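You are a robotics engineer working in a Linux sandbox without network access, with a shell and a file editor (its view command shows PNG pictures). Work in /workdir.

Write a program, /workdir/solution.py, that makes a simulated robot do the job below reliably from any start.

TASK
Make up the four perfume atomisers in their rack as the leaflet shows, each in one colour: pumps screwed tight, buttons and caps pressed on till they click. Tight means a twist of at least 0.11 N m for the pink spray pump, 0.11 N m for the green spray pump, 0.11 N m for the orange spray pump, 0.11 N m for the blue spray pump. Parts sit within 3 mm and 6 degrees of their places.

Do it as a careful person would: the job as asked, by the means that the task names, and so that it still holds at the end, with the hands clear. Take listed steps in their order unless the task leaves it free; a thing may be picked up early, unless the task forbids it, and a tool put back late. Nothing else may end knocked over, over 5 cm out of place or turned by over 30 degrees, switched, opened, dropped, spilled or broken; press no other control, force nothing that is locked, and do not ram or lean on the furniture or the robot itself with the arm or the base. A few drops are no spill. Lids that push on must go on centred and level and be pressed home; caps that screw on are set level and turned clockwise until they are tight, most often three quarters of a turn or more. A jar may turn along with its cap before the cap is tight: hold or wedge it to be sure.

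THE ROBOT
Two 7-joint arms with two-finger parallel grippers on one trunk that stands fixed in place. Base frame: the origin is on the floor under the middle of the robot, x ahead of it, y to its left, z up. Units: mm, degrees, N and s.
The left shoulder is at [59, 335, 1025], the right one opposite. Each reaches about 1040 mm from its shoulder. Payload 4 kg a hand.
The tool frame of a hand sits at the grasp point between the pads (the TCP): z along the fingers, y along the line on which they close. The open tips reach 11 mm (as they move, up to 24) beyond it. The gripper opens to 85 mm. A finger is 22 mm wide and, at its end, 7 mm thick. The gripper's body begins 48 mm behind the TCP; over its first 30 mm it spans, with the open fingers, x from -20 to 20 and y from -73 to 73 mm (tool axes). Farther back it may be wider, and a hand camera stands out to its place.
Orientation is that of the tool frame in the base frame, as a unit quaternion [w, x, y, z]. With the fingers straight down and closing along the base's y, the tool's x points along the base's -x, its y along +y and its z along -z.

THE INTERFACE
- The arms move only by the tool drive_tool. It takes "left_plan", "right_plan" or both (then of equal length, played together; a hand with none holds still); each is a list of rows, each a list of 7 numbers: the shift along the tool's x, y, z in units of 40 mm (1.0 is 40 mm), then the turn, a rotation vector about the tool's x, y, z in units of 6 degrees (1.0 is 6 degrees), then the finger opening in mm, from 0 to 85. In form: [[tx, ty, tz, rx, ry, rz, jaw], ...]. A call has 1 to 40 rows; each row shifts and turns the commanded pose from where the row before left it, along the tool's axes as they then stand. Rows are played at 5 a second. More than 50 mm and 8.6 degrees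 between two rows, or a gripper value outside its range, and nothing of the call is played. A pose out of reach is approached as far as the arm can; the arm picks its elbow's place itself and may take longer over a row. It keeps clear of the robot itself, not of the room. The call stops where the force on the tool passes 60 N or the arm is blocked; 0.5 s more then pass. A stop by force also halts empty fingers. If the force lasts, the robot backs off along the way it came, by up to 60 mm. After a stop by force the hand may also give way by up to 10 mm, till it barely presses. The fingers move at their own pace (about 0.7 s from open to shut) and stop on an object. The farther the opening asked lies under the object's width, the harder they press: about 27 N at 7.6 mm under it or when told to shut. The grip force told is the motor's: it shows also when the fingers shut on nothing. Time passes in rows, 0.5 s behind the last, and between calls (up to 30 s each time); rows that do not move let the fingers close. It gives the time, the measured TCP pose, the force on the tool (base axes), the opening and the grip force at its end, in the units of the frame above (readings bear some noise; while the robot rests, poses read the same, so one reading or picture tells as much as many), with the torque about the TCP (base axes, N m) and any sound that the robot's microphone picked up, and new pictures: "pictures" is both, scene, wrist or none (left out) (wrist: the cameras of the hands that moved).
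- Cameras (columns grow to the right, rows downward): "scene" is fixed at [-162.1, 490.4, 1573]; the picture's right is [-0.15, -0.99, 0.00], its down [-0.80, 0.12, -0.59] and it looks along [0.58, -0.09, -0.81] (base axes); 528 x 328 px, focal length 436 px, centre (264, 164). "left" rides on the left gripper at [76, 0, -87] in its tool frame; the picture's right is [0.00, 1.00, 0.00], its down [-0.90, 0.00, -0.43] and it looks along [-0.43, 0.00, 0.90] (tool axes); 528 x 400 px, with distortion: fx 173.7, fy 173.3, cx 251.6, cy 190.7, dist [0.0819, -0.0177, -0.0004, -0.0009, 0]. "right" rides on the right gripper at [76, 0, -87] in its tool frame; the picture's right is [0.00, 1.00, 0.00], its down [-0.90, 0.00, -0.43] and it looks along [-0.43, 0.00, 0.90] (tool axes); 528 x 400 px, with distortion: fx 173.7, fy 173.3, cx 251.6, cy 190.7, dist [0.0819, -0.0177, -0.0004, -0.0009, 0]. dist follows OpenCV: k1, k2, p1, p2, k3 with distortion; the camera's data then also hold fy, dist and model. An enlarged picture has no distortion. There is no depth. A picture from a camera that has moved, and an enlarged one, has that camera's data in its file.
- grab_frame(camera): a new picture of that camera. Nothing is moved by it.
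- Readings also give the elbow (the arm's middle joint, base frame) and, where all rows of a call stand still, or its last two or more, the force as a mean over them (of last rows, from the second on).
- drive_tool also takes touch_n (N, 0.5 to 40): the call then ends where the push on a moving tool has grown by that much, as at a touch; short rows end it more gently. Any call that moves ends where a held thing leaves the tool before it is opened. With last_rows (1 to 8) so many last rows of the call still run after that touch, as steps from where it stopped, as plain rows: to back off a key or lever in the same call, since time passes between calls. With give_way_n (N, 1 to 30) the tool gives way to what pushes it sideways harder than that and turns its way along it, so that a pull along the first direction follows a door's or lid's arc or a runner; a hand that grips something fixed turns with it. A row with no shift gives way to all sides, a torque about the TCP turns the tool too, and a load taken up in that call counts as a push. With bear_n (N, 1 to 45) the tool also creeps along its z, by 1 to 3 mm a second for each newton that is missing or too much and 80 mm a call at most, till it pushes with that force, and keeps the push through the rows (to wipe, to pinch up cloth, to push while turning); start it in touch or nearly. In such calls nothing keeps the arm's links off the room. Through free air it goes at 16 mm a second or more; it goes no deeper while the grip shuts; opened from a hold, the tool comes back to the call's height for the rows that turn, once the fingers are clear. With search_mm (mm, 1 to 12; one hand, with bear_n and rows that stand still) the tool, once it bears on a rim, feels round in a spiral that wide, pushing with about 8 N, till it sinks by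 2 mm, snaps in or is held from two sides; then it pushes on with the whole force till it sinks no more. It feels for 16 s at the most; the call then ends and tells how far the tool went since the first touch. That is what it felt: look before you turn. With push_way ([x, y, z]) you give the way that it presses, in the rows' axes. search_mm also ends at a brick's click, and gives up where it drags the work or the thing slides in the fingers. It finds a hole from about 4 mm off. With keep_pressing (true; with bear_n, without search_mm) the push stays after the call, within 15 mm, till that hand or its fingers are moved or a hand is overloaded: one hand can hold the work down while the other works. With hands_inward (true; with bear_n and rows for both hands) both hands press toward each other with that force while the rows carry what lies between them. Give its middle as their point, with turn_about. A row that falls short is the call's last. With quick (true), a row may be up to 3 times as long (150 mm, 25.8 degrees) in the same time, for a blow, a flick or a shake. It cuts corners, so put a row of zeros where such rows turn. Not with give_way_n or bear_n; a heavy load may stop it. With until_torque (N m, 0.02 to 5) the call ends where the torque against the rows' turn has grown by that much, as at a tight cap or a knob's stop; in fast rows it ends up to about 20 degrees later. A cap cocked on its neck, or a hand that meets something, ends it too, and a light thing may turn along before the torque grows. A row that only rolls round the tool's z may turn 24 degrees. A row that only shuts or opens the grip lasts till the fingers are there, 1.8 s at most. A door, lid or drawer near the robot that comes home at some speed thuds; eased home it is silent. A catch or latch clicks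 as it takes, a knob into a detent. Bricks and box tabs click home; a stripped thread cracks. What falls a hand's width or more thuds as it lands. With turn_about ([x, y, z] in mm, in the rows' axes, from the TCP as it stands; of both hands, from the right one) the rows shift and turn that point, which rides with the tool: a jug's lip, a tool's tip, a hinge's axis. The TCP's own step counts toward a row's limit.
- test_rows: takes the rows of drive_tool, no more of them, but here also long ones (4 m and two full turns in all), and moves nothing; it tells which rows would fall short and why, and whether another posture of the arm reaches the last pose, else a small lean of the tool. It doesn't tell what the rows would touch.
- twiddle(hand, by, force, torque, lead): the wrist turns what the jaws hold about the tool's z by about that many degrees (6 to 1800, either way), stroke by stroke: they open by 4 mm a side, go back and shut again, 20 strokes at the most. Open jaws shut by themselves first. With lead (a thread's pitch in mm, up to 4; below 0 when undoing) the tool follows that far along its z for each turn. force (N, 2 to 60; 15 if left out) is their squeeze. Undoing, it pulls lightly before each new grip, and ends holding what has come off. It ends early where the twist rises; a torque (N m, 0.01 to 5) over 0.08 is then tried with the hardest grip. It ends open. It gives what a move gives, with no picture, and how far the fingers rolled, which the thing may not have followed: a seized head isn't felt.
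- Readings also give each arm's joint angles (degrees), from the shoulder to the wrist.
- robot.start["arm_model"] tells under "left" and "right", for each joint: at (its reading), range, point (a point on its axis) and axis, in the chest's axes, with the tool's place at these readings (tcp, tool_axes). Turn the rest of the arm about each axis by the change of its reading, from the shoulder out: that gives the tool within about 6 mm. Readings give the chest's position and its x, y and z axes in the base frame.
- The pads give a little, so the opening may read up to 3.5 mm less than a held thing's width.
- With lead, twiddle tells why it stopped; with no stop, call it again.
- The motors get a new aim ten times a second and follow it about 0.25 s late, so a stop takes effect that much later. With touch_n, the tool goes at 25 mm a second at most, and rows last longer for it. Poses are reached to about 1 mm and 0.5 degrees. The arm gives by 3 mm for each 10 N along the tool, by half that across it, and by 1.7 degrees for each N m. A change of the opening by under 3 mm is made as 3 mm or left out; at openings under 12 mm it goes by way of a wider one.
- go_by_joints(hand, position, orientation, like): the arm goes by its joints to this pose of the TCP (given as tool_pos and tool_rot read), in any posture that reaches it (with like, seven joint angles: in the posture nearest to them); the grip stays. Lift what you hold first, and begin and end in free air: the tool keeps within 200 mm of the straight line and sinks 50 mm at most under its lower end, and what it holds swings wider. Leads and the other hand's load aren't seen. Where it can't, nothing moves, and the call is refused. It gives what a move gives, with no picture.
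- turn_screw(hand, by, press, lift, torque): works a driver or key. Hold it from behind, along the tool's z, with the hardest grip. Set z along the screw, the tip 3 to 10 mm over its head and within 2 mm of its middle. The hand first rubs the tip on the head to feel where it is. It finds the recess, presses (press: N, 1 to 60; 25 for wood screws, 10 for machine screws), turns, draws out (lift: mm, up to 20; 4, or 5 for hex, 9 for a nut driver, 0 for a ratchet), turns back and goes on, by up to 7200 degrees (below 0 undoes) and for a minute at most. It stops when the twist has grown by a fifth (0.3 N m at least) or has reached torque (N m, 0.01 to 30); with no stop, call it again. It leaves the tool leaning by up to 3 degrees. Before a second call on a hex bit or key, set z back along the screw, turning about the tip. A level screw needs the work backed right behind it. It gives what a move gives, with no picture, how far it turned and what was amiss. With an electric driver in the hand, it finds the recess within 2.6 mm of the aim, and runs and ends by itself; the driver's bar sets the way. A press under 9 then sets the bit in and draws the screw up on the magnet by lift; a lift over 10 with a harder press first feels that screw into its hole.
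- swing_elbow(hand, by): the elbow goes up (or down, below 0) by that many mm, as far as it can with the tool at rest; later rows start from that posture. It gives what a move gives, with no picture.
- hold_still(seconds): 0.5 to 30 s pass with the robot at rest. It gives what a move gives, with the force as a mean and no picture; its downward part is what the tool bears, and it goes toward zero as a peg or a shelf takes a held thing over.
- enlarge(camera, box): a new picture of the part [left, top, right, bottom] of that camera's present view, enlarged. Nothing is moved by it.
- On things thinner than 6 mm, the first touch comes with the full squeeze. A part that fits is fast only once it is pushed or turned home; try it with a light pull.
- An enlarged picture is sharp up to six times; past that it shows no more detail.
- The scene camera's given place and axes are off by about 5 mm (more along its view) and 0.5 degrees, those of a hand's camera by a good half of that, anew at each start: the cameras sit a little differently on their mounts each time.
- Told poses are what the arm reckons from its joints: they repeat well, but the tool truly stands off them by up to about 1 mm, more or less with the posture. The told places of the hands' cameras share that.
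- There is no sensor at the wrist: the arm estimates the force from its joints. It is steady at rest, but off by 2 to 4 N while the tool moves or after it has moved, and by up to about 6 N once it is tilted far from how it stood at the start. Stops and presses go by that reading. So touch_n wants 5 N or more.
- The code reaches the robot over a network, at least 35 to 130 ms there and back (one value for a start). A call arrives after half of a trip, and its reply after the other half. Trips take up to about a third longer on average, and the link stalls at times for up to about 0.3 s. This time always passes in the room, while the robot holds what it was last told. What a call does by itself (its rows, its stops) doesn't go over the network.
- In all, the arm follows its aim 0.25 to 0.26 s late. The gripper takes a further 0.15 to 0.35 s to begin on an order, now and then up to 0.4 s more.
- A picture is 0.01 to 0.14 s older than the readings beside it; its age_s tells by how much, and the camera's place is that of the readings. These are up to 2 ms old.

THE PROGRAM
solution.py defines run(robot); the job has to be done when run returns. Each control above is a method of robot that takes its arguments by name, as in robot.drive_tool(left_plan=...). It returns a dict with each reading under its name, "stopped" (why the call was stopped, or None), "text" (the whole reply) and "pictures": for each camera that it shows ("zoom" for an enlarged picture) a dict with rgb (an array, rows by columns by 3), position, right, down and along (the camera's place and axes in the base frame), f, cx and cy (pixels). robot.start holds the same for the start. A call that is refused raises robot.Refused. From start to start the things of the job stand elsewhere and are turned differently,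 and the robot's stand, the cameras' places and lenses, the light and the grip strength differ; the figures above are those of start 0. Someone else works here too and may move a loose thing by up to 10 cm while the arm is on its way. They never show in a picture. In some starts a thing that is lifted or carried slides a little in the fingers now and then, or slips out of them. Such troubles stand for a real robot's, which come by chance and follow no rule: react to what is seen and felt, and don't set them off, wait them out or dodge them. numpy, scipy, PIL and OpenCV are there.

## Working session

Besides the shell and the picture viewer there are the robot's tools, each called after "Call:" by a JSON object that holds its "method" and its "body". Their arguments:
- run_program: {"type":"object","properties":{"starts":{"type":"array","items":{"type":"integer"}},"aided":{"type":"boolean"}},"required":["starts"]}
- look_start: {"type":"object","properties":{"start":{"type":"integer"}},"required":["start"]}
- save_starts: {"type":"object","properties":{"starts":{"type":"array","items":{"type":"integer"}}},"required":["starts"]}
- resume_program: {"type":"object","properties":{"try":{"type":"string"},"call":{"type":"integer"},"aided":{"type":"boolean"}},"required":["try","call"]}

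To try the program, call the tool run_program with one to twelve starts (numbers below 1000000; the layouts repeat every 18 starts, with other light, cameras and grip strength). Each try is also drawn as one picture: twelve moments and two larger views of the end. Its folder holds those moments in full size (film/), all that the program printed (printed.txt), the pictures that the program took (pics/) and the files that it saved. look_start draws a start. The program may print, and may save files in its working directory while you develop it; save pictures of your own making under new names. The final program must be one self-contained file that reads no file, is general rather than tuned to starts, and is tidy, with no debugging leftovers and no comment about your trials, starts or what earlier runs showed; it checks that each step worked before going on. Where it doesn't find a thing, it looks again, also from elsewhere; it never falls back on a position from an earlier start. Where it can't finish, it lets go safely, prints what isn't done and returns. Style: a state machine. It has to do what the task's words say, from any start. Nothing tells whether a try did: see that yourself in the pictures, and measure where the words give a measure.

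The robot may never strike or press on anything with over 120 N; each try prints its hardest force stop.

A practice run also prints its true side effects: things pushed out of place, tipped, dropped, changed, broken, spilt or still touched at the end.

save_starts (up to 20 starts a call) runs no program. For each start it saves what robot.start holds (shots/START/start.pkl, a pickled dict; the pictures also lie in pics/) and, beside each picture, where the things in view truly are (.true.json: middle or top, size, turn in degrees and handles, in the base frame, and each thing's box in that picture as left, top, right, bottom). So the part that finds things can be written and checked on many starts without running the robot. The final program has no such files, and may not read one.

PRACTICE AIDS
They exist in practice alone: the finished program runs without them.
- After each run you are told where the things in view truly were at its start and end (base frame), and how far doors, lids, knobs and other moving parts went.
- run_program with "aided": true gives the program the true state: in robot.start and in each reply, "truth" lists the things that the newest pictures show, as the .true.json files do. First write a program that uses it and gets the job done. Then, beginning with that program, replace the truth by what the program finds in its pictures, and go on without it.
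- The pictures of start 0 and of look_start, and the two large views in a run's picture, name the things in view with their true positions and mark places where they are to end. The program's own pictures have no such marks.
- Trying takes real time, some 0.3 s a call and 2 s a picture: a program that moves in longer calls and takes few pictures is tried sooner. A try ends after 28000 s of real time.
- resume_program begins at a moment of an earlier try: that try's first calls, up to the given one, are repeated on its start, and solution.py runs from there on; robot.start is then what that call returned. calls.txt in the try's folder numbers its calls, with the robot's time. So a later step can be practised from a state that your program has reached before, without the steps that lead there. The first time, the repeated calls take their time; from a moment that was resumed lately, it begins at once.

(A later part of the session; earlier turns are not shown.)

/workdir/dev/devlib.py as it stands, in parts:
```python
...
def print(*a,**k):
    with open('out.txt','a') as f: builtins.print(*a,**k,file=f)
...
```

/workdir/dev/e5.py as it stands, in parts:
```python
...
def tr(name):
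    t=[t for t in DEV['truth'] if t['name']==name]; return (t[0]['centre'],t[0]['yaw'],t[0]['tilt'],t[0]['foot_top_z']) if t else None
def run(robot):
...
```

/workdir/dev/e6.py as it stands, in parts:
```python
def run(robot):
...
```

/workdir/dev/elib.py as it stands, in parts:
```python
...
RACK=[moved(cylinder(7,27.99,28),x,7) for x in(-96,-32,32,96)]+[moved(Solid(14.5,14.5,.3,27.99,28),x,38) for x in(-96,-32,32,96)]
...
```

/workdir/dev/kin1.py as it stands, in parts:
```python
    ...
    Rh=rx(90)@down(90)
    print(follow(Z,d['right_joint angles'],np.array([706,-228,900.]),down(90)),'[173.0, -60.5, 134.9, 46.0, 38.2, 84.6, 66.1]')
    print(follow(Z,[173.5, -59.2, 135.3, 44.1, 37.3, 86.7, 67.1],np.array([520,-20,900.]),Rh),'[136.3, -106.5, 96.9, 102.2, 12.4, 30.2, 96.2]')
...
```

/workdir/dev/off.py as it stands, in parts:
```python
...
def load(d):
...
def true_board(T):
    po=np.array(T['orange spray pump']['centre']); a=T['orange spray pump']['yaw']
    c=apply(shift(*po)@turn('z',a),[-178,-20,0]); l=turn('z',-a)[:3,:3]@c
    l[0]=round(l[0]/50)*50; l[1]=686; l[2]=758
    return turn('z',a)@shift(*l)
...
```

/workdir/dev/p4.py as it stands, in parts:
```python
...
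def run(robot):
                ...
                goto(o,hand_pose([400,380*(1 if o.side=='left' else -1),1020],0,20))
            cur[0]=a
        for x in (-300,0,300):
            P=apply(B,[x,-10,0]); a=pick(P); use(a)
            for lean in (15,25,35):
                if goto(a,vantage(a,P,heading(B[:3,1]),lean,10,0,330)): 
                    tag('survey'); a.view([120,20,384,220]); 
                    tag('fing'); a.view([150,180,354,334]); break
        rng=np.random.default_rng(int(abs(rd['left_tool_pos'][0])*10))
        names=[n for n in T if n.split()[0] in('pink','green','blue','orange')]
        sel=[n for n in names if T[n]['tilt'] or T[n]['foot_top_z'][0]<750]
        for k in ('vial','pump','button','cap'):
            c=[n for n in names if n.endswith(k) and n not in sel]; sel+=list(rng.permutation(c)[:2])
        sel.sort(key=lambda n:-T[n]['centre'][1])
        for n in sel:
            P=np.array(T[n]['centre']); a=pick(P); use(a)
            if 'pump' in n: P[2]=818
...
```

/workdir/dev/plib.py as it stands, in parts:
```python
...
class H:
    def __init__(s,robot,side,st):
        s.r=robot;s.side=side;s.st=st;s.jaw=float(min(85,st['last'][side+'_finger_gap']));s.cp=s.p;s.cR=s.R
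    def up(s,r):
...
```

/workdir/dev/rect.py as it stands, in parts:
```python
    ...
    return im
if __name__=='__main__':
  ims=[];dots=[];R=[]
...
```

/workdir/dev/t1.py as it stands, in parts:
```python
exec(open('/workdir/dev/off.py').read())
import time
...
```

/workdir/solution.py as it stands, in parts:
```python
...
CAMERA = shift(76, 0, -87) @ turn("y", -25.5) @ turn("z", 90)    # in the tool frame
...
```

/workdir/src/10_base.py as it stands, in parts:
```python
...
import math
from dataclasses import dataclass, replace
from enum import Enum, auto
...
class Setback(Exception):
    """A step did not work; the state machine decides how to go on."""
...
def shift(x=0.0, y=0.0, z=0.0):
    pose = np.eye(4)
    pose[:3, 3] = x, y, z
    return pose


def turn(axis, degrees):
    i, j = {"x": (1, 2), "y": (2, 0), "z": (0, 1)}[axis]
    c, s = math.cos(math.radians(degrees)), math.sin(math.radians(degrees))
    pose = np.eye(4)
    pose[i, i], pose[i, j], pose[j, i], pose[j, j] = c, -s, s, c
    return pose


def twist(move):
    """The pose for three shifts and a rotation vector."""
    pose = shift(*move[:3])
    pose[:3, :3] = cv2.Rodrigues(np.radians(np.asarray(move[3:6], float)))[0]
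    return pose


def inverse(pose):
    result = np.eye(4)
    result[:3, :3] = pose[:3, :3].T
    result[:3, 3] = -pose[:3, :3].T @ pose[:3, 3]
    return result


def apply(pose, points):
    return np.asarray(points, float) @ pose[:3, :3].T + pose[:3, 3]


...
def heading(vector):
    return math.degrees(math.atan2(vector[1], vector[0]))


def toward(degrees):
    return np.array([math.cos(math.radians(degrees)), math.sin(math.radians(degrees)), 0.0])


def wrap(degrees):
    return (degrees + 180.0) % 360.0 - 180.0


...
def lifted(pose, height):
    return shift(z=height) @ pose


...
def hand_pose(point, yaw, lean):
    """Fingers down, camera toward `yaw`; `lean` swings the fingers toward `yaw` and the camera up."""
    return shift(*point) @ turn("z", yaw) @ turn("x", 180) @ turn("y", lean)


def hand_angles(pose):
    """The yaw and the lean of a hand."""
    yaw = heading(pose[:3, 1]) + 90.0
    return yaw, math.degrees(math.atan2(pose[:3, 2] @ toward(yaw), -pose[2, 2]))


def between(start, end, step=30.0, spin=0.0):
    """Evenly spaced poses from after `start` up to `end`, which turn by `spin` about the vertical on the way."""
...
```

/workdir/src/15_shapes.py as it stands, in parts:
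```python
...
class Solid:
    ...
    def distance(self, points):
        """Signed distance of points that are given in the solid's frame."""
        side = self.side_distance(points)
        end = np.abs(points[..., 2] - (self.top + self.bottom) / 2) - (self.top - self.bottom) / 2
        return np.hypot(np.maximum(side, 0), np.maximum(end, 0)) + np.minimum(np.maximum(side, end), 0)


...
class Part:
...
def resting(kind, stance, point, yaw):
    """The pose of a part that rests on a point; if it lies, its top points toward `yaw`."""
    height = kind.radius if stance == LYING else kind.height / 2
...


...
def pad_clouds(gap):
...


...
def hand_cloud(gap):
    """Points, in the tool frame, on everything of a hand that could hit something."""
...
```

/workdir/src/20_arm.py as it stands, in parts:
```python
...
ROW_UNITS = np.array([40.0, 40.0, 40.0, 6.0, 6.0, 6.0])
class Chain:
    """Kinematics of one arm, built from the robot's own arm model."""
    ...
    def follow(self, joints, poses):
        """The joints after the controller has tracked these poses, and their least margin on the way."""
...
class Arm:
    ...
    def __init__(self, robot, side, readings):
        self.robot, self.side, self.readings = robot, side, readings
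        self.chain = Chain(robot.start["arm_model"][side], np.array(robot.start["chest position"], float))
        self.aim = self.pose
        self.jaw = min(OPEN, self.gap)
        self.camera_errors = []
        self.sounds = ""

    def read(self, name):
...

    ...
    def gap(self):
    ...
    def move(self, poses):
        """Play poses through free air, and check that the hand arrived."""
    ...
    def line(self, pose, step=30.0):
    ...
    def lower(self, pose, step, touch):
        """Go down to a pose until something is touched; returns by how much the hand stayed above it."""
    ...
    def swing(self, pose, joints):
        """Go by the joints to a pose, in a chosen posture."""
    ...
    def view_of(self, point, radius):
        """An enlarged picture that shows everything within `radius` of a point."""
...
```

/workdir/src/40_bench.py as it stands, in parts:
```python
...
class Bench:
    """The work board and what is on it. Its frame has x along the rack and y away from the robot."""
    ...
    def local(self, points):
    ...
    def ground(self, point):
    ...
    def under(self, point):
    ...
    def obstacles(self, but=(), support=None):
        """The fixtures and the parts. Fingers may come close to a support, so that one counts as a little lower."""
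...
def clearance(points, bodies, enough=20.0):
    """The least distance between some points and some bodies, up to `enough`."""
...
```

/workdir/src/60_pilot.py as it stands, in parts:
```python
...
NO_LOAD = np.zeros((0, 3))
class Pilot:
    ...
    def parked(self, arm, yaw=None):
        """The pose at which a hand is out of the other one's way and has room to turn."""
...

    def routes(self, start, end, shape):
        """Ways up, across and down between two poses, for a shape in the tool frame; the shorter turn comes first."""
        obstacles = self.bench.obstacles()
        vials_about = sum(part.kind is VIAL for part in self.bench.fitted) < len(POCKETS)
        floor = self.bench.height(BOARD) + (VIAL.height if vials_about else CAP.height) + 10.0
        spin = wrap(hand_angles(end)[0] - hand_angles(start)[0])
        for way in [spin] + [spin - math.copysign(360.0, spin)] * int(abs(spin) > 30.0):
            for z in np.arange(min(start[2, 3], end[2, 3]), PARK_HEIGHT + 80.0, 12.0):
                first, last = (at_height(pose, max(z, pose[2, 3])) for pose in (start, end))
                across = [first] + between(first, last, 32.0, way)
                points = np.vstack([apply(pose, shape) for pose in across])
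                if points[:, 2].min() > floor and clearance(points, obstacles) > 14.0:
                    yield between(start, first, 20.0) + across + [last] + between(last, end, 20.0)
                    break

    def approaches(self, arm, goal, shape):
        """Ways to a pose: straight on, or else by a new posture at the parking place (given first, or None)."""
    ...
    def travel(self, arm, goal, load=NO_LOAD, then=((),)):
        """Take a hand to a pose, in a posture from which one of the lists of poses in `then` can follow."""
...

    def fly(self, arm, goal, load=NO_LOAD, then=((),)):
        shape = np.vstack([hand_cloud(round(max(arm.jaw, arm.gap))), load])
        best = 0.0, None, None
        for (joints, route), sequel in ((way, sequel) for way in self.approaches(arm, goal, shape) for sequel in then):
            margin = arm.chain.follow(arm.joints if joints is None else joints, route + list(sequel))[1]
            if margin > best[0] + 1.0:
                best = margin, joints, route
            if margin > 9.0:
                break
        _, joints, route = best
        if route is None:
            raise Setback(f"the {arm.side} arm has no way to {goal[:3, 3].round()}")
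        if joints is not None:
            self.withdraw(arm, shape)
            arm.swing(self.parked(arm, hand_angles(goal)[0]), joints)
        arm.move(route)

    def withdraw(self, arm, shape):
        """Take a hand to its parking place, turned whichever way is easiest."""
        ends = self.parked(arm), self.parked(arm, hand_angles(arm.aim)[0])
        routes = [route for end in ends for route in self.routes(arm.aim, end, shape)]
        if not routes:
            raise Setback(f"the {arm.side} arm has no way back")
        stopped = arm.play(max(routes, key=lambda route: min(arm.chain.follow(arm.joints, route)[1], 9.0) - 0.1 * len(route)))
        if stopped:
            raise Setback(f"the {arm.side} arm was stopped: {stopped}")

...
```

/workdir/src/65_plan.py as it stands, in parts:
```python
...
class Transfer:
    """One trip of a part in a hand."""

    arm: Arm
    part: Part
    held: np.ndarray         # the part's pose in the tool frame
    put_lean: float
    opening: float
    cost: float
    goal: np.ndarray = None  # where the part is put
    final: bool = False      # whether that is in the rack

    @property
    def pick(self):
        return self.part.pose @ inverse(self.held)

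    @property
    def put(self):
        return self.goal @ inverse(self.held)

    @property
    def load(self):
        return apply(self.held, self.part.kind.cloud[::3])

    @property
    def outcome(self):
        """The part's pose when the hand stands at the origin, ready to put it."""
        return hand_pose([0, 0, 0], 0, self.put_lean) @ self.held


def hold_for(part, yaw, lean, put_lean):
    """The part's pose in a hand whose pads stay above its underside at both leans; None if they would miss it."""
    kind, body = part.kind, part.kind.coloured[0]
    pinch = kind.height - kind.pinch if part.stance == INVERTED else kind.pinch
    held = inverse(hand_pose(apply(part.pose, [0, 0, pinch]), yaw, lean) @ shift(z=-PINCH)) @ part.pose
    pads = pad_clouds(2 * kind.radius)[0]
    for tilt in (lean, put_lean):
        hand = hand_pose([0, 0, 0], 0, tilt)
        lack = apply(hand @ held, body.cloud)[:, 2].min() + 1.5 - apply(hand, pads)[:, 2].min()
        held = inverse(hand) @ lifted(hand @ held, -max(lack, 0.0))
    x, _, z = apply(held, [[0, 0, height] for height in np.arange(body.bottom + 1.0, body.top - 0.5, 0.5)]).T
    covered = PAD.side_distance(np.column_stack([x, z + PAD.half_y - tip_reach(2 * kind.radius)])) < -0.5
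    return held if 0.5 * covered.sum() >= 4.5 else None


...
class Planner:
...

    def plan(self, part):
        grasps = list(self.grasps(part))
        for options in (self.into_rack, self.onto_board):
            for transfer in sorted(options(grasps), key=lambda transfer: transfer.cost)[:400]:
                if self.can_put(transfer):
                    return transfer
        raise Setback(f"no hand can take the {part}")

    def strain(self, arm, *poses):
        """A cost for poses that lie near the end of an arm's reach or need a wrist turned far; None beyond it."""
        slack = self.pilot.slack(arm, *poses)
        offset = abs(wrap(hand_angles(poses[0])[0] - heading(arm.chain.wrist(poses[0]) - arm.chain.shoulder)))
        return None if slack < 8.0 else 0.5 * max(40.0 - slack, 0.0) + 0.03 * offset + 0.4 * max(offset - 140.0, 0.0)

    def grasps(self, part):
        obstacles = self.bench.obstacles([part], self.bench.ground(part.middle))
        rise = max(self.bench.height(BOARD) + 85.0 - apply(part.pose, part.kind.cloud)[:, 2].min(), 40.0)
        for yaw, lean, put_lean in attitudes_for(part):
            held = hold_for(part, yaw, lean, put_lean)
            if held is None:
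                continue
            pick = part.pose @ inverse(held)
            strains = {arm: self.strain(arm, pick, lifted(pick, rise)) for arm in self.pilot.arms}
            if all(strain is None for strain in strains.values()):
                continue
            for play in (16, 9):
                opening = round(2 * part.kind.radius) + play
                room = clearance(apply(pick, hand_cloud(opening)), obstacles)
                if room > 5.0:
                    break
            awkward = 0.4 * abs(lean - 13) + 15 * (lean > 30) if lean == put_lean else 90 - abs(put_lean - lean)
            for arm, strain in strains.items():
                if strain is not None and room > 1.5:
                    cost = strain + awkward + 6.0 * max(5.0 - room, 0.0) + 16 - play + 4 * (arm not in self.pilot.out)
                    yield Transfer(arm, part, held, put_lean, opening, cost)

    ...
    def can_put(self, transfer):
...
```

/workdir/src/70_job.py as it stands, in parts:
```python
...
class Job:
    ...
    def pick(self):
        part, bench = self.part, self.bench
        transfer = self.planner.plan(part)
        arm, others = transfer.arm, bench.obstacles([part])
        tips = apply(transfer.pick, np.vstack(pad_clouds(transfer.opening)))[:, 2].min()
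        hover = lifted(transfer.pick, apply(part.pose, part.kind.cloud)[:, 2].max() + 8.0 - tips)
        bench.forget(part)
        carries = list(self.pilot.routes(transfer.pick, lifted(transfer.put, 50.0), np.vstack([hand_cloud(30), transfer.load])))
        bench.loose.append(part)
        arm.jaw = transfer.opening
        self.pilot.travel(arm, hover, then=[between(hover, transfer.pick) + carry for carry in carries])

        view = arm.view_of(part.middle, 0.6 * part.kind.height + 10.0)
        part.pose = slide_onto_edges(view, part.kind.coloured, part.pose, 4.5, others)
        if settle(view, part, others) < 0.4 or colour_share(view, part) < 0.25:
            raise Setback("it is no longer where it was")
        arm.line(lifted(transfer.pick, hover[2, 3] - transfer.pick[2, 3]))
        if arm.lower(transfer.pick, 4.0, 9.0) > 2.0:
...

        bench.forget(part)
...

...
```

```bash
            raise Setback("the fingers met something")
        arm.grip(0.0)
        if not arm.holds(part.kind):
            raise Setback(f"the fingers closed to {arm.gap:.0f} mm")

        bench.forget(part)
        self.transfer = transfer
        transfer.held = inverse(arm.pose) @ part.pose
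        self.at_pick = self.held_as_seen()
        arm.line(lifted(arm.aim, 45.0 if part.kind is PUMP and part.stance == UPRIGHT else 20.0), 8.0)
        return State.INSERT if transfer.final else State.SET_DOWN

    def held_as_seen(self):
        """The part's pose in the hand, as a picture shows it."""
        arm, kind, held = self.transfer.arm, self.part.kind, self.transfer.held
        view = arm.view_of(apply(arm.pose @ held, [0, 0, kind.height / 2]), 0.6 * kind.height + 10.0)
        pose, support = fit(view, kind.coloured + kind.white[:1], view.tool @ held, view.tool @ shift(z=PINCH),
                            [2.5, 0.7, 2.5, 0.5, 5.0, 1.0], (3.5, 2.2, 1.2, 0.7, 0.5))
        return inverse(view.tool) @ pose, support

    def check_hold(self):
        """Make sure that the part is still held, and allow for it if it has slid in the fingers."""
        transfer = self.transfer
        if not transfer.arm.holds(self.part.kind):
            raise Setback("it is no longer in the fingers")
        (before, _), (now, support) = self.at_pick, self.held_as_seen()
        slide = now @ inverse(before)
        cloud = transfer.load
        if support > 0.4 and np.linalg.norm(apply(slide, cloud) - cloud, axis=1).max() > 1.5:
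            transfer.held, self.at_pick = slide @ transfer.held, (now, support)

    def let_go(self):
        """Open the fingers and lift them off the part."""
        arm, opening = self.transfer.arm, self.transfer.opening
        self.transfer = None
        arm.grip(opening)
        arm.line(lifted(arm.aim, 35.0), 12.0)

    def set_down(self):
        transfer, part = self.transfer, self.part
        arm = transfer.arm
        self.pilot.travel(arm, lifted(transfer.put, 15.0), transfer.load, [[transfer.put]])
        self.check_hold()
        arm.line(lifted(transfer.put, 8.0), 10.0)
        arm.lower(lifted(transfer.put, -0.5), 1.5, 6.0)
        part.pose, part.faced = transfer.goal, False
        self.step.top_way = part.pose[:3, 2] if part.stance == LYING else None
        self.bench.loose.append(part)
        self.let_go()
        return State.CHOOSE

    def sight_pocket(self, arm, blockers=()):
        """The pose of the present step's vial in the rack, or of its empty pocket, as this arm sees it."""
        bench, colour = self.bench, self.step.colour
        pocket, parts = bench.pocket(colour), bench.atomiser(colour)
        if parts:
            solids = [solid.raised(part.kind.seat) for part in parts for solid in part.kind.coloured + part.kind.white[:1]]
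            middle, radius, blockers = apply(pocket, [0, 0, VIAL.height]), 32.0, [*blockers, (RACK, bench.pose)]
            pose = pocket
        else:
            index = bench.colours.index(colour)
            solids, pose = [RIMS[index], DOTS[index]], bench.pose
            middle, radius = apply(pocket, [0, -10, VIAL.mouth]), 42.0
        view = arm.view_of(middle, radius)
        seen = slide_onto_edges(view, solids, pose, 6.0, blockers)
        seen, support = fit(view, solids, seen, shift(*middle), [3, 3, 0, 0, 0, 0.5], blockers=blockers)
        if support < 0.3:
            raise Setback("its place in the rack doesn't look as it should")
        return seen @ inverse(pose) @ pocket

    def insert(self):
        transfer, part, kind = self.transfer, self.part, self.part.kind
        arm, entry = transfer.arm, kind.mouth - kind.seat
        self.pilot.travel(arm, stood_back(transfer.put, entry + 30.0), transfer.load,
                          [between(stood_back(transfer.put, entry + 30.0), transfer.put)])
        self.check_hold()
        pocket = self.sight_pocket(arm, [(solid, arm.pose @ transfer.held) for solid in kind.solids])
        transfer.goal = shift(*(pocket[:3, 3] - self.bench.pocket(part.colour)[:3, 3])) @ transfer.goal
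        arm.move(between(arm.aim, lifted(transfer.put, entry + 20.0), 15.0)
                 + between(lifted(transfer.put, entry + 20.0), lifted(transfer.put, entry + 5.0), 6.0))

        for _ in range(3):
            put = shift(*(arm.aim - transfer.put)[:2, 3]) @ transfer.put
            if arm.lower(lifted(put, kind.rests - 1.0), 2.0, 6.0) < 3.5:
                break
            arm.press(7.0, search_mm=3.0)
            if arm.pose[2, 3] - put[2, 3] < kind.rests + 2.0:
                break
        else:
            raise Setback("it doesn't go in")

        part.pose = self.bench.pocket(part.colour) @ shift(z=kind.seat)
        self.bench.fitted.append(part)
        self.step.turned = 0.0
        if kind in (VIAL, PUMP):
            self.let_go()
        return self.fastening()

    # ------------------------------------------------------------ fastening

    def screw(self):
        """Turn the pump clockwise, stroke by stroke, until it resists twice in a row."""
        step = self.step
        arm, middle, stroke = self.planner.wrench(step.colour)
        axis = self.bench.pocket(step.colour)[:3, 3]
        arm.jaw = 35.0
        sweep = [turned_about(axis, angle, middle) for angle in np.linspace(stroke / 2, -stroke / 2, 9)]
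        self.pilot.travel(arm, stood_back(middle, 55.0), then=[sweep[4::-1] + sweep + sweep[::-1]])
        error = self.sight_pocket(arm)[:3, 3] - axis
        axis, first = axis + error, shift(*error) @ lifted(sweep[0], 1.0)
        arm.line(lifted(first, 40.0))
        if arm.lower(first, 4.0, 9.0) > 2.0:
            raise Setback("the fingers met something")

        resisted = 0
        while resisted < 2:
            if step.turned > 1800.0:
                step.turned = 0.0
                raise Setback("it turns without getting tight")
            arm.grip(2 * PUMP.radius - 5.0)
            if not arm.holds(PUMP):
                arm.grip(35.0)
                arm.line(lifted(arm.aim, 40.0))
                return State.CHECK
            angles = np.linspace(0, -stroke, 13 if step.turned < 850.0 else 21)[1:]
            stopped = arm.play([lifted(turned_about(axis, angle, first), THREAD_PITCH * angle / 360) for angle in angles],
                               until_torque=TIGHT_TORQUE)
            turned = wrap(hand_angles(first)[0] - hand_angles(arm.pose)[0])
            step.turned += turned
            resisted = resisted + 1 if stopped and turned < 25.0 else 0
            arm.grip(35.0)
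            if resisted < 2:
                arm.move([turned_about(axis, -angle, first) for angle in np.linspace(turned, 0, math.ceil(abs(turned) / 8) + 1)])
        arm.line(lifted(arm.aim, 40.0), 12.0)
        if step.turned < 800.0:
            raise Setback(f"it jams after {step.turned:.0f} degrees")
        return State.CHECK

    def press(self):
        """Press a button or cap on till it clicks: in the grip if it is still held, else with the finger tips."""
        if self.transfer is not None:
            clicked = self.press_till_click(self.transfer.arm)
            self.let_go()
            return State.CHECK if clicked else State.PRESS
        arm, middle, _ = self.planner.wrench(self.step.colour)
        arm.jaw = 0.0
        top = self.part.pose[:3, 3] + self.part.kind.height * UP
        push = hand_pose(top, *hand_angles(middle)) @ shift(z=-tip_reach(0.0))
        self.pilot.travel(arm, stood_back(push, 50.0))
        push = shift(*(self.sight_pocket(arm) - self.bench.pocket(self.step.colour))[:3, 3]) @ push
        arm.line(lifted(push, 20.0))
        arm.lower(push, 2.0, 6.0)
        clicked = self.press_till_click(arm)
        arm.line(lifted(arm.aim, 30.0), 12.0)
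        if not clicked:
            raise Setback("it doesn't click")
        return State.CHECK

    @staticmethod
    def press_till_click(arm):
        for force in (14.0, 22.0, 30.0, 36.0):
            arm.press(force)
            if "snap" in arm.sounds:
                return True
        return False

    def check(self):
        """Look at the atomiser from the front: the new part has to sit on it, and a vial has to show its label."""
        part, bench = self.part, self.bench
        others = bench.obstacles([part])
        arm = self.look(part.middle, bench.pose[:3, :3] @ [0, -120, 160])
        if arm is None:
            raise Setback("no camera gets to see it")
        view = arm.view_of(part.middle, 40.0)
        seen = replace(part, pose=slide_onto_edges(view, part.kind.coloured, part.pose, 5.0, others))
        there = settle(view, seen, others) > 0.3 and colour_share(view, seen) > 0.3
        if not there or part.kind is VIAL and find_mark(view, seen, [0]) is None:
            bench.fitted.remove(part)
            bench.loose.append(part)
            raise Setback("it doesn't show its label" if there else "it isn't in its place")
        self.steps.remove(self.step)
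        return State.CHOOSE

    # ------------------------------------------------------------ ending

    def recover(self):
        """Put back what is held, and get the hands into free air."""
        transfer, self.transfer = self.transfer, None
        for arm in self.pilot.out:
            try:
                arm.rest()
                arm.aim = arm.pose
                if transfer is not None and self.part not in self.bench.fitted:
                    self.put_back(transfer)
            except Setback as setback:
                print(f"the {self.part} could not be put back: {setback}")
            try:
                arm.grip(min(max(arm.gap + 10.0, arm.jaw), OPEN))
                arm.play(between(arm.aim, lifted(arm.aim, 40.0), 12.0))
                arm.aim = arm.pose
            except Setback as setback:
                print(setback)
        return State.CHOOSE

    def put_back(self, transfer):
        arm, part = transfer.arm, transfer.part
        if arm.holds(part.kind):
            self.pilot.travel(arm, lifted(transfer.pick, 48.0), transfer.load, [[transfer.pick]])
            arm.lower(transfer.pick, 3.0, 6.0)
        part.pose, part.faced = arm.pose @ transfer.held, False
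        part.pose = set_on(part.kind, part.pose, self.bench.under(part.middle))
        self.bench.loose.append(part)

    def finish(self):
        for arm in list(self.pilot.out):
            try:
                self.pilot.park(arm)
            except Setback as setback:
                print(setback)
        for step in self.steps:
            print(f"Not done: the {step.colour} {step.kind.name}; {step.trouble}.")
        if not self.steps:
            print("All four atomisers are made up.")


def run(robot):
    Job(robot).run()
EOF
python3 - <<'EOF'
p='/workdir/src/15_shapes.py'; s=open(p).read()
s=s.replace('''    mark: tuple = ()  ''','''    rests: float = 0.0       # how far over its seat it rests until it is fastened
    mark: tuple = ()  ''')
s=s.replace("mouth=100.0, seat=50.3)","mouth=100.0, seat=50.3, rests=5.7)").replace("mouth=81.3, seat=75.0,","mouth=81.3, seat=75.0, rests=1.0,").replace("mouth=86.0, seat=65.3)","mouth=86.0, seat=65.3, rests=2.0)")
open(p,'w').write(s)
p='/workdir/src/70_job.py'; s=open(p).read()
s=s.replace('''        for _ in range(3):
            put =''','''        arm.sounds = ""
        for _ in range(3):
            put =''')
open(p,'w').write(s)
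p='/workdir/src/20_arm.py'; s=open(p).read()
s=s.replace("return self.jaw < self.gap - 1.0 and -4.5","return self.jaw < self.gap and -4.5")
open(p,'w').write(s)
EOF
tail -c 200 src/20_arm.py | cat -A | tail -4; for f in src/*.py; do tail -c 3 $f | xxd | head -1; done; grep -n "heard" runs/013_start2/out.txt | cut -c1-400 | head; grep -n "search" runs/013_start2/out.txt | cut -c1-600 | head -3
```

```text
        v = np.clip(lens["cy"] + scale * y, height, rows - height)$
        return self.view([u - width, v - height, u + width, v + height])$
$
$
227:  #190 drive l n1 t=304.0 p [722.1 -17.2 870.2] e [ 0.57 -0.69  5.93] F [-2.   0.8  8.1] T [-0.25  0.09 -0.04] g 12.9 32.5 q [ 28  55  -2  55   5  50 -11]  ['heard: snap']
38:  #31 drive l n5 t=60.2 p [719.  -19.  822.1] e [ -1.16  -1.13 -22.9 ] F [0.1 3.4 9.8] T [-0.02  0.15 -0.09] g 28.0 33.0 q [ 36  60   8  54   6  50 -36] {'bear_n': 8, 'search_mm': 4, 'push_way': [-0.3414933818734219, -0.0006936467323410227, 0.9398839231473555]} ['the left tool went since the first touch: [-1.5, -0.9, 0.0]']
71:  #60 drive r n5 t=113.6 p [719.3 -20.7 849.3] e [-1.53 -2.34 -6.95] F [-0.3  0.4  6.5] T [ 0.   -0.28 -0.13] g 24.9 32.3 q [25 59 -1 48  3 60 -8] {'bear_n': 6, 'search_mm': 2, 'push_way': [-0.21083187601551218, -0.001962174593686656, 0.97752036803672]} ['the right tool went since the first touch: [-2.1, -2.0, -4.4]']
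72:  #61 pic10 searchbash: xxd: command not found
bash: xxd: command not found
bash: xxd: command not found
bash: xxd: command not found
bash: xxd: command not found
bash: xxd: command not found
bash: xxd: command not found
bash: xxd: command not found
bash: xxd: command not found
bash: xxd: command not found
```

```bash
cd /workdir; cat > dev/mock.py <<'EOF'
exec(open('/workdir/dev/off.py').read())
import time,traceback,copy
from collections import Counter
VERB=int(os.environ.get('V',0))
def world(s):
    T={}
    for c in ['scene','left','right']:
        for t in json.load(open(f'/workdir/shots/{s}/pics/000_{c}.true.json'))['things']: T[t['name']]=t
    B=true_board(T); W=[]
    extra={(11,'green',BUTTON):(781,-73),(11,'pink',BUTTON):(785,-117)}
    for k in KINDS:
        for c in COLOURS:
            n=[n for n in T if n.startswith(c) and n.endswith(k.name)]
            if not n:
                xy=extra.get((s,c,k),tuple(apply(B,[-200,-60,0])[:2])); W.append(Part(c,k,resting(k,0,[*xy,758],30),detail=5)); continue
            t=T[n[0]]; z=t['foot_top_z'][0]+(40 if k is PUMP else 0)
            W.append(Part(c,k,resting(k,t['tilt'],[*t['centre'][:2],round(z)],t['yaw']),detail=5))
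    return B,W
class Ref(Exception): pass
class Robot:
    Refused=Ref
    def __init__(s,n):
        s.start=pickle.load(open(f'/workdir/shots/{n}/start.pkl','rb')); s.B,s.W=world(n); s.t=0; s.st=Counter()
        s.ch={a:Chain(s.start['arm_model'][a],np.array(s.start['chest position'])) for a in('left','right')}
        s.q={a:np.array(s.start[a+'_joint angles']) for a in s.ch}; s.gap={a:85. for a in s.ch}
        s.P={}
        for a in s.ch:
            w,x,y,z=s.start[a+'_tool_rot']; P=shift(*s.start[a+'_tool_pos']); P[:3,:3]=Rotation.from_quat([x,y,z,w]).as_matrix(); s.P[a]=P
        s.held=None; s.minm=99; s.minc=99; s.turn=0
    def reply(s,stopped=None,text=''):
        r=dict(stopped=stopped,text=text,pictures={'zoom':None})
        for a in s.ch:
            x,y,z,w=Rotation.from_matrix(s.P[a][:3,:3]).as_quat()
            r.update({a+'_tool_pos':s.P[a][:3,3].copy(),a+'_tool_rot':[w,x,y,z],a+'_joint angles':s.q[a].copy(),a+'_finger_gap':s.gap[a]})
        return r
    def drive_tool(s,left_plan=None,right_plan=None,**o):
        a='left' if left_plan else 'right'; rows=left_plan or right_plan; s.t+=.7+.2*len(rows)
        if 'until_torque' in o:
            s.turn+=1
            if s.turn%14 in(13,0): return s.reply('torque')
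        for r in rows:
            m=np.array(r[:6])*ROW_UNITS
            if np.linalg.norm(m[:3])>50 or np.linalg.norm(m[3:])>8.6: raise Ref(f'row {m}')
            s.P[a]=s.P[a]@twist(m); s.q[a],mg=s.ch[a].follow(s.q[a],[s.P[a]])
            if mg<s.minm: s.minm=mg; s.whereM=(STATE[0],a,s.q[a].round())
            if s.held and s.held[0]==a: s.held[1].pose=s.P[a]@s.held[2]
            c=apply(s.P[a],[0,0,PINCH]); near=[p for p in s.W if p.kind.coloured[0].distance(apply(inverse(p.pose),c))<5]
            if r[6]<s.gap[a] and near and r[6]<2*near[0].kind.radius and not s.held:
                p=min(near,key=lambda p:(-KINDS.index(p.kind))); s.gap[a]=2*p.kind.radius; s.held=(a,p,inverse(s.P[a])@p.pose)
            elif not(s.held and s.held[0]==a) or r[6]>s.gap[a]:
                if s.held and s.held[0]==a:
                    p=s.held[1]; s.held=None
                    if p.stance==0: p.pose=shift(*p.pose[:3,3])@turn('z',heading(p.pose[:3,0]))
                s.gap[a]=r[6]
            bodies=[b for p in s.W if not(s.held and p is s.held[1]) for b in p.bodies]+[(x,s.B) for x in(RACK,LEAFLET,*BATTENS)]
            cl=clearance(apply(s.P[a],hand_cloud(round(s.gap[a]))),bodies)
            if cl<s.minc: s.minc=cl; s.whereC=(STATE[0],a)
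        return s.reply(text='heard: snap' if 'bear_n' in o else '')
    def hold_still(s,seconds): s.t+=seconds; return s.reply()
    def enlarge(s,**k): s.t+=.2; s.st['pic']+=1; return s.reply()
    def go_by_joints(s,hand,position,orientation,like):
        w,x,y,z=orientation; P=shift(*position); P[:3,:3]=Rotation.from_quat([x,y,z,w]).as_matrix()
        s.P[hand]=P; s.q[hand]=s.ch[hand].follow(like,[P,P])[0]; s.t+=8; s.st['swing'+('H' if s.held else '')]+=1
        if s.held: s.held[1].pose=P@s.held[2]
        return s.reply()
class View:
    def __init__(s,p,arm=None):
        if arm: s.tool=arm.pose; s.eye=(arm.pose@CAMERA)[:3,3]
R=None; STATE=['']
def truep(part): return next(p for p in R.W if p.colour==part.colour and p.kind is part.kind)
def camera_offset(v): return np.zeros(3)
def guess_racks(v): return [(6,R.B)]
def slide_onto_edges(v,s,pose,*a): return pose
def fit(v,s,pose,*a,**k): return pose,1
def dot_colours(v,p): return list(COLOURS)
def colour_share(v,p): return 1
def points_backward(v,p): return False
def take_in(v,b):
    for p in R.W:
        if not any(f.colour==p.colour and f.kind is p.kind for f in b.fitted+b.loose):
            q=replace(p)
            if p.stance==0 and p.kind.mark: q.pose=p.pose@turn('z',90*(hash(p.colour)%4))
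            b.loose.append(q)
def find_mark(v,p,turns):
    d=wrap(heading(truep(p).pose[:3,0])-heading(p.pose[:3,0]))
    return d if turns and min(abs(wrap(d-t)) for t in turns)<5 else None
def wrapstate(n):
    f=getattr(Job,n)
    def g(self):
        STATE[0]=f'{n} {self.step.colour} {self.step.kind.name}'; t=R.t; c=time.time()
        try: return f(self)
        finally:
            R.st[n]+=1; TT[n]+=R.t-t
            if VERB>1 or VERB and n=='pick' and self.transfer:
                x=self.transfer
                print('  ',STATE[0],round(R.t-t),f'cpu{time.time()-c:.1f}',x and n=='pick' and (x.arm.side,x.final,np.round(hand_angles(x.pick)),np.round(hand_angles(x.put)),x.opening,round(x.cost),self.bench.local(x.goal[:3,3]).round()))
    setattr(Job,n,g)
for st in State: wrapstate(st.name.lower())
if __name__=='__main__':
  for n in map(int,sys.argv[1:]):
    R=Robot(n); TT=Counter(); c=time.time()
    if os.environ.get('MESS'):
        rng=np.random.default_rng(n+int(os.environ['MESS'])*100); b=Bench(R.B)
        for p in [R.W[i] for i in rng.permutation(16)[:6]]:
            for _ in range(200):
                pt=b.under(p.middle+rng.uniform(30,100)*toward(rng.uniform(0,360)))
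                st=90 if p.kind is PUMP else rng.choice([0,0,90] if p.kind is VIAL else [0,90,180])
                pose=resting(p.kind,st,pt,rng.uniform(0,360)); cl=apply(pose,p.kind.cloud)
                if all(b.ground(x) is BOARD for x in cl[::9]) and clearance(cl,[x for o in R.W if o is not p for x in o.bodies]+[(x,R.B) for x in(RACK,STAND,*BATTENS)])>12: p.pose=pose; break
    try: run(R)
    except Exception: traceback.print_exc()
    print(n,'t',round(R.t),'cpu',round(time.time()-c),'margin',round(R.minm,1),R.whereM,'clear',round(R.minc,1),R.whereC,{k:v for k,v in R.st.items() if k in('swing','swingH','set_down','pic','recover','survey')})
    if VERB: print({k:round(v) for k,v in TT.items()})
EOF
V=1 python3 dev/mock.py 2 0
```

```text
   pick pink vial 10 cpu0.1 ('left', True, array([266.,  10.]), array([ 0., 10.]), 44, 5, array([-96.,  38.,  10.]))
   pick green vial 9 cpu0.1 ('left', True, array([-6., 20.]), array([ 0., 20.]), 44, 4, array([-32.,  38.,  10.]))
   pick orange vial 11 cpu0.1 ('left', True, array([231.,  30.]), array([ 0., 30.]), 44, 12, array([32., 38., 10.]))
   pick blue vial 9 cpu0.3 ('left', False, array([-10.,  10.]), array([30., 10.]), 44, 14, array([  65., -108.,    0.]))
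   pick blue vial 14 cpu0.1 ('right', True, array([30., 10.]), array([90., 10.]), 44, 8, array([96., 38., 10.]))
   pick pink pump 9 cpu0.3 ('right', True, array([ 0., 20.]), array([30., 20.]), 41, 3, array([-96.,  38.,  60.]))
   pick green pump 9 cpu0.2 ('right', True, array([ 0., 20.]), array([25., 20.]), 41, 3, array([-32.,  38.,  60.]))
   pick orange pump 8 cpu0.2 ('right', True, array([15., 10.]), array([20., 10.]), 41, 1, array([32., 38., 60.]))
   pick blue pump 9 cpu0.2 ('right', True, array([ 0., 10.]), array([15., 10.]), 41, 1, array([96., 38., 60.]))
   pick pink button 8 cpu0.2 ('right', True, array([-25.,  20.]), array([30., 20.]), 29, 5, array([-96.,  38.,  85.]))
   pick green button 9 cpu0.2 ('left', True, array([-89.,  20.]), array([ 0., 20.]), 29, 8, array([-32.,  38.,  85.]))
   pick orange button 9 cpu0.2 ('left', True, array([-52.,  20.]), array([-30.,  20.]), 29, 5, array([32., 38., 85.]))
   pick blue button 8 cpu0.3 ('right', True, array([14., 10.]), array([30., 10.]), 29, 2, array([96., 38., 85.]))
   pick pink cap 8 cpu0.3 ('right', True, array([16., 20.]), array([30., 20.]), 41, 3, array([-96.,  38.,  75.]))
   pick green cap 8 cpu0.3 ('right', True, array([-2., 20.]), array([25., 20.]), 41, 3, array([-32.,  38.,  75.]))
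   pick orange cap 8 cpu0.2 ('right', True, array([-2., 10.]), array([20., 10.]), 41, 1, array([32., 38., 75.]))
   pick blue cap 8 cpu0.2 ('right', True, array([ 3., 20.]), array([15., 20.]), 41, 3, array([96., 38., 75.]))
All four atomisers are made up.
2 t 1107 cpu 12 margin 14.9 ('face blue button', 'right', array([ 17.,  34., -13., 130., -24., -15.,  27.])) clear 2.0 ('screw pink pump', 'left') {'pic': 154, 'swing': 1, 'survey': 1, 'set_down': 1}
{'find_rack': 25, 'survey': 18, 'choose': 0, 'seek': 72, 'face': 44, 'pick': 151, 'insert': 173, 'check': 71, 'set_down': 10, 'screw': 504, 'press': 36, 'finish': 4}
   pick pink vial 8 cpu0.1 ('left', True, array([48., 10.]), array([-45.,  10.]), 44, 4, array([-96.,  38.,  10.]))
   pick green vial 21 cpu0.2 ('left', True, array([143.,  10.]), array([45., 10.]), 44, 7, array([-32.,  38.,  10.]))
   pick orange vial 10 cpu0.1 ('left', True, array([-78.,  10.]), array([45., 10.]), 44, 5, array([32., 38., 10.]))
   pick blue vial 8 cpu0.1 ('left', True, array([51., 10.]), array([-45.,  10.]), 44, 3, array([96., 38., 10.]))
   pick pink pump 8 cpu0.4 ('left', True, array([-0., 10.]), array([33., 10.]), 41, 1, array([-96.,  38.,  60.]))
   pick green pump 9 cpu0.2 ('left', True, array([-0., 10.]), array([25., 10.]), 41, 1, array([-32.,  38.,  60.]))
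   pick orange pump 9 cpu0.3 ('left', True, array([ 0., 10.]), array([19., 10.]), 41, 1, array([32., 38., 60.]))
   pick blue pump 8 cpu0.2 ('left', True, array([ 0., 10.]), array([12., 10.]), 41, 1, array([96., 38., 60.]))
   pick pink button 10 cpu0.2 ('left', True, array([192.,  10.]), array([-0., 10.]), 29, 6, array([-96.,  38.,  85.]))
green button, PICK: no hand can take the green button
green button, PICK: no hand can take the green button
green button, PICK: no hand can take the green button
   pick orange button 9 cpu0.3 ('left', True, array([130.,  10.]), array([15., 10.]), 29, 4, array([32., 38., 85.]))
   pick blue button 9 cpu0.4 ('left', True, array([60., 10.]), array([15., 10.]), 29, 2, array([96., 38., 85.]))
green button, PICK: no hand can take the green button
green button, PICK: no hand can take the green button
green button, PICK: no hand can take the green button
green button, PICK: no hand can take the green button
green button, PICK: no hand can take the green button
   pick pink cap 8 cpu0.5 ('left', True, array([31., 10.]), array([33., 10.]), 41, 2, array([-96.,  38.,  75.]))
   pick orange cap 8 cpu0.4 ('left', True, array([ 5., 10.]), array([19., 10.]), 41, 1, array([32., 38., 75.]))
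blue cap, PICK: the left arm has no way to [835. 249. 798.]
blue cap, PICK: the left arm has no way to [835. 249. 798.]
blue cap, PICK: the left arm has no way to [835. 249. 798.]
blue cap, PICK: the left arm has no way to [835. 249. 798.]
blue cap, PICK: the left arm has no way to [835. 249. 798.]
blue cap, PICK: the left arm has no way to [835. 249. 798.]
blue cap, PICK: the left arm has no way to [835. 249. 798.]
blue cap, PICK: the left arm has no way to [835. 249. 798.]
Not done: the green button; no hand can take the green button.
Not done: the green cap; it was not begun.
Not done: the blue cap; the left arm has no way to [835. 249. 798.].
0 t 1254 cpu 29 margin 9.3 ('seek green button', 'left', array([-37.,  18.,  -9., 136., -36.,  11.,  62.])) clear 2.0 ('screw blue pump', 'left') {'pic': 168, 'survey': 1, 'swing': 14, 'recover': 16}
{'find_rack': 16, 'survey': 12, 'choose': 0, 'seek': 156, 'face': 182, 'pick': 125, 'insert': 156, 'check': 37, 'screw': 497, 'press': 22, 'recover': 46, 'finish': 5}
```

```bash
cd /workdir; python3 - <<'EOF'
p='/workdir/src/60_pilot.py'; s=open(p).read()
a=s.index('    def fly('); b=s.index('    def withdraw(')
s=s[:a]+'''    def best_way(self, arm, goal, shape, then):
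        """The margin to the joints' limits, the new posture if any, and the route of a good way to a pose."""
        best = 0.0, None, None
        for (joints, route), sequel in ((way, sequel) for way in self.approaches(arm, goal, shape) for sequel in then):
            margin = arm.chain.follow(arm.joints if joints is None else joints, route + list(sequel))[1]
            if margin > best[0] + 1.0:
                best = margin, joints, route
            if margin > 9.0:
                break
        return best

    def fly(self, arm, goal, load=NO_LOAD, then=((),)):
        shape = np.vstack([hand_cloud(round(max(arm.jaw, arm.gap))), load])
        _, joints, route = self.best_way(arm, goal, shape, then)
        if route is None:
            raise Setback(f"the {arm.side} arm has no way to {goal[:3, 3].round()}")
        if joints is not None:
            self.withdraw(arm, shape)
            arm.swing(self.parked(arm, hand_angles(goal)[0]), joints)
        arm.move(route)

'''+s[b:]
s=s.replace('''    def routes(self, start, end, shape):''','''    def routes(self, start, end, shape, but=()):''').replace('''        obstacles = self.bench.obstacles()
        vials_about''','''        obstacles = self.bench.obstacles(but)
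        vials_about''')
open(p,'w').write(s)

p='/workdir/src/65_plan.py'; s=open(p).read()
s=s.replace('''    @property
    def load(self):''','''    @property
    def hover(self):
        """The hand's pose before the pick, with its finger tips just over the part."""
        tips = apply(self.pick, np.vstack(pad_clouds(self.opening)))[:, 2].min()
        return lifted(self.pick, apply(self.part.pose, self.part.kind.cloud)[:, 2].max() + 8.0 - tips)

    @property
    def load(self):''')
s=s.replace('''def hold_for(part, yaw, lean, put_lean):
    """The part's pose in a hand whose pads stay above its underside at both leans; None if they would miss it."""
''','''def hold_for(part, yaw, lean, put_lean, aside=0.0):
    """The part's pose in a hand whose pads stay above its underside at both leans; None if they would miss it."""
''')
s=s.replace("    held = inverse(hand_pose(apply(part.pose, [0, 0, pinch]), yaw, lean) @ shift(z=-PINCH)) @ part.pose\n",
"    point = apply(part.pose, [0, 0, pinch]) + aside * toward(yaw)\n    held = inverse(hand_pose(point, yaw, lean) @ shift(z=-PINCH)) @ part.pose\n")
a=s.index('    def plan('); b=s.index('    def strain(')
s=s[:a]+'''    def plan(self, part):
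        for asides in ([0.0], [5.0, -5.0]):
            grasps = [grasp for aside in asides for grasp in self.grasps(part, aside)]
            for options in (self.into_rack, self.onto_board):
                tried = Counter()
                for transfer in sorted(options(grasps), key=lambda transfer: transfer.cost)[:600]:
                    if tried[id(transfer.held)] < 3 and tried.total() < 30 and self.can_put(transfer):
                        tried[id(transfer.held)] += 1
                        way = self.pilot.best_way(transfer.arm, transfer.hover, hand_cloud(transfer.opening), self.carries(transfer))
                        if way[0] > 5.0:
                            return transfer
        raise Setback(f"no hand can take the {part}")

    def carries(self, transfer):
        """The ways from the hover before the pick to the put."""
        shape = np.vstack([hand_cloud(transfer.opening), transfer.load])
        return [between(transfer.hover, transfer.pick) + route
                for route in self.pilot.routes(transfer.pick, transfer.put, shape, [transfer.part])]

'''+s[b:]
s=s.replace("    def grasps(self, part):","    def grasps(self, part, aside):").replace("held = hold_for(part, yaw, lean, put_lean)\n","held = hold_for(part, yaw, lean, put_lean, aside)\n")
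open(p,'w').write(s)

p='/workdir/src/70_job.py'; s=open(p).read()
a=s.index("        tips = apply(transfer.pick"); b=s.index("        view = arm.view_of(part.middle, 0.6")
s=s[:a]+'''        arm.jaw = transfer.opening
        self.pilot.travel(arm, transfer.hover, then=self.planner.carries(transfer))

'''+s[b:]
s=s.replace("        arm.line(lifted(transfer.pick, hover[2, 3] - transfer.pick[2, 3]))\n","        arm.line(transfer.hover)\n")
open(p,'w').write(s)
p='/workdir/src/10_base.py'; s=open(p).read()
s=s.replace("from dataclasses","from collections import Counter\nfrom dataclasses")
open(p,'w').write(s)
EOF
python3 --version; V=1 python3 dev/mock.py 0 | tail -14; (python3 dev/mock.py 1 3 4 5 6 7 8 9 > /tmp/m1.txt &  python3 dev/mock.py 10 11 12 13 14 15 16 17 > /tmp/m2.txt; wait); cat /tmp/m1.txt /tmp/m2.txt | uniq -c | grep -v "All four"
```

```text
Python 3.13.15
   pick blue pump 8 cpu0.2 ('left', True, array([ 0., 10.]), array([12., 10.]), 41, 1, array([96., 38., 60.]))
   pick pink button 10 cpu0.4 ('left', True, array([192.,  10.]), array([ 0., 10.]), 29, 6, array([-96.,  38.,  85.]))
   pick green button 9 cpu1.7 ('left', True, array([38., 10.]), array([15., 10.]), 22, 28, array([-32.,  38.,  85.]))
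   pick orange button 9 cpu0.4 ('left', True, array([130.,  10.]), array([15., 10.]), 29, 4, array([32., 38., 85.]))
   pick blue button 9 cpu0.5 ('left', True, array([60., 10.]), array([15., 10.]), 29, 2, array([96., 38., 85.]))
   pick pink cap 8 cpu0.4 ('left', True, array([31., 10.]), array([33., 10.]), 41, 2, array([-96.,  38.,  75.]))
   pick green cap 8 cpu0.3 ('left', True, array([28., 10.]), array([25., 10.]), 41, 2, array([-32.,  38.,  75.]))
   pick orange cap 8 cpu0.4 ('left', True, array([ 5., 10.]), array([19., 10.]), 41, 1, array([32., 38., 75.]))
   pick blue cap 24 cpu0.7 ('left', False, array([217., -35.]), array([92., 55.]), 41, 9, array([118., -96.,  12.]))
   pick blue cap 11 cpu0.7 ('left', False, array([ 92., -30.]), array([43., 60.]), 34, 20, array([173., -65.,   0.]))
   pick blue cap 8 cpu0.3 ('left', True, array([-2., 10.]), array([12., 10.]), 41, 1, array([96., 38., 75.]))
All four atomisers are made up.
0 t 1177 cpu 14 margin 9.2 ('seek green button', 'left', array([-37.,  18.,  -8., 136., -37.,  11.,  63.])) clear 2.0 ('pick green button', 'left') {'pic': 151, 'survey': 1, 'swing': 8, 'set_down': 2}
{'find_rack': 16, 'survey': 12, 'choose': 0, 'seek': 115, 'face': 62, 'pick': 184, 'insert': 180, 'check': 45, 'screw': 497, 'press': 36, 'set_down': 26, 'finish': 4}
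      1 1 t 1126 cpu 13 margin 12.9 ('face blue button', 'right', array([  46.,   28.,   11.,  132.,   52.,   14., -103.])) clear 1.5 ('screw pink pump', 'right') {'pic': 157, 'swing': 1, 'survey': 1, 'set_down': 1}
      8 green vial, PICK: no hand can take the green vial
      8 orange button, PICK: no hand can take the orange button
      1 Not done: the green vial; no hand can take the green vial.
      1 Not done: the green pump; it was not begun.
      1 Not done: the green button; it was not begun.
      1 Not done: the orange button; no hand can take the orange button.
      1 Not done: the green cap; it was not begun.
      1 Not done: the orange cap; it was not begun.
      1 3 t 931 cpu 22 margin 9.3 ('seek green vial', 'left', array([ -11.,   20.,    4.,  136.,   76.,   19., -118.])) clear 2.0 ('screw blue pump', 'left') {'pic': 143, 'survey': 1, 'recover': 16, 'set_down': 3, 'swing': 2}
      1 4 t 1128 cpu 14 margin 11.2 ('pick blue button', 'left', array([ 14.,  33., -18., 121.,  96.,  10., -94.])) clear 1.5 ('screw orange pump', 'right') {'pic': 154, 'survey': 1, 'set_down': 1}
      1 5 t 1143 cpu 15 margin 10.1 ('face orange button', 'left', array([ 16.,  32.,  11., 135.,  27., -19., -23.])) clear 1.5 ('screw green pump', 'right') {'pic': 167, 'survey': 1, 'set_down': 2}
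      1 6 t 1137 cpu 19 margin 9.1 ('face pink button', 'right', array([  15.,   18.,   -9.,  136.,   45.,   39., -138.])) clear 2.0 ('screw blue pump', 'right') {'pic': 150, 'survey': 1, 'swing': 7, 'set_down': 1}
      1 7 t 1091 cpu 12 margin 10.5 ('face green button', 'left', array([ 18.,  29.,  31., 134.,  -2.,   6., -44.])) clear 1.6 ('screw blue pump', 'right') {'pic': 151, 'survey': 1}
      1 8 t 1249 cpu 19 margin -53.5 ('pick orange button', 'left', array([ 11.,  18.,  36.,  97., 165., -65., 229.])) clear 2.0 ('screw blue pump', 'right') {'pic': 178, 'survey': 1, 'set_down': 5, 'swing': 2}
      8 orange button, PICK: no hand can take the orange button
      1 Not done: the orange button; no hand can take the orange button.
      1 Not done: the orange cap; it was not begun.
      1 9 t 1057 cpu 11 margin 9.2 ('pick green vial', 'left', array([-86.,  20., -28., 136., -26.,  18.,  85.])) clear 2.0 ('screw blue pump', 'left') {'pic': 149, 'survey': 1, 'swing': 4, 'recover': 8}
      1 10 t 1176 cpu 18 margin 9.0 ('seek pink pump', 'right', array([  2.,  17.,  33., 136.,  16.,  16., -58.])) clear 2.0 ('screw green pump', 'right') {'pic': 148, 'survey': 1, 'swing': 10}
      1 11 t 1202 cpu 18 margin 12.0 ('face green button', 'right', array([ 26.,  28.,  21., 133., -11.,   3., -16.])) clear 1.9 ('pick green button', 'right') {'pic': 168, 'survey': 1, 'set_down': 3, 'swing': 2}
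      1 12 t 1104 cpu 12 margin 4.6 ('pick blue vial', 'right', array([  2.,  23., -21., 128.,  74.,   5., -66.])) clear 1.5 ('screw pink pump', 'right') {'pic': 157, 'survey': 1, 'set_down': 2, 'swing': 1}
      1 13 t 1114 cpu 13 margin 12.4 ('face blue button', 'left', array([ 27.,  39.,  32., 133.,   4., -11., -44.])) clear 1.5 ('screw blue pump', 'right') {'pic': 149, 'survey': 1}
      1 14 t 1146 cpu 17 margin 21.6 ('face blue button', 'right', array([ 53.,  36.,  14., 123.,  32., -10., -38.])) clear 1.5 ('screw pink pump', 'right') {'pic': 167, 'survey': 1, 'set_down': 2}
      1 15 t 1163 cpu 12 margin 10.0 ('face blue vial', 'left', array([ 43.,  29.,  20., 135.,  44., -18., -40.])) clear 1.6 ('screw green pump', 'right') {'pic': 163, 'survey': 1, 'set_down': 3, 'swing': 2}
      1 16 t 1107 cpu 14 margin 13.4 ('face blue button', 'left', array([ 25.,  28.,  17., 132.,  41.,   8., -82.])) clear 1.5 ('screw pink pump', 'right') {'pic': 155, 'survey': 1, 'set_down': 1}
      8 blue vial, PICK: no hand can take the blue vial
      1 Not done: the blue vial; no hand can take the blue vial.
      1 Not done: the blue pump; it was not begun.
      1 Not done: the blue button; it was not begun.
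      1 Not done: the blue cap; it was not begun.
      1 17 t 870 cpu 14 margin 9.2 ('pick orange cap', 'right', array([-33.,  15.,  28., 136., -11.,  26., -10.])) clear 2.0 ('screw orange pump', 'right') {'pic': 127, 'survey': 1, 'swing': 2, 'recover': 8}
```

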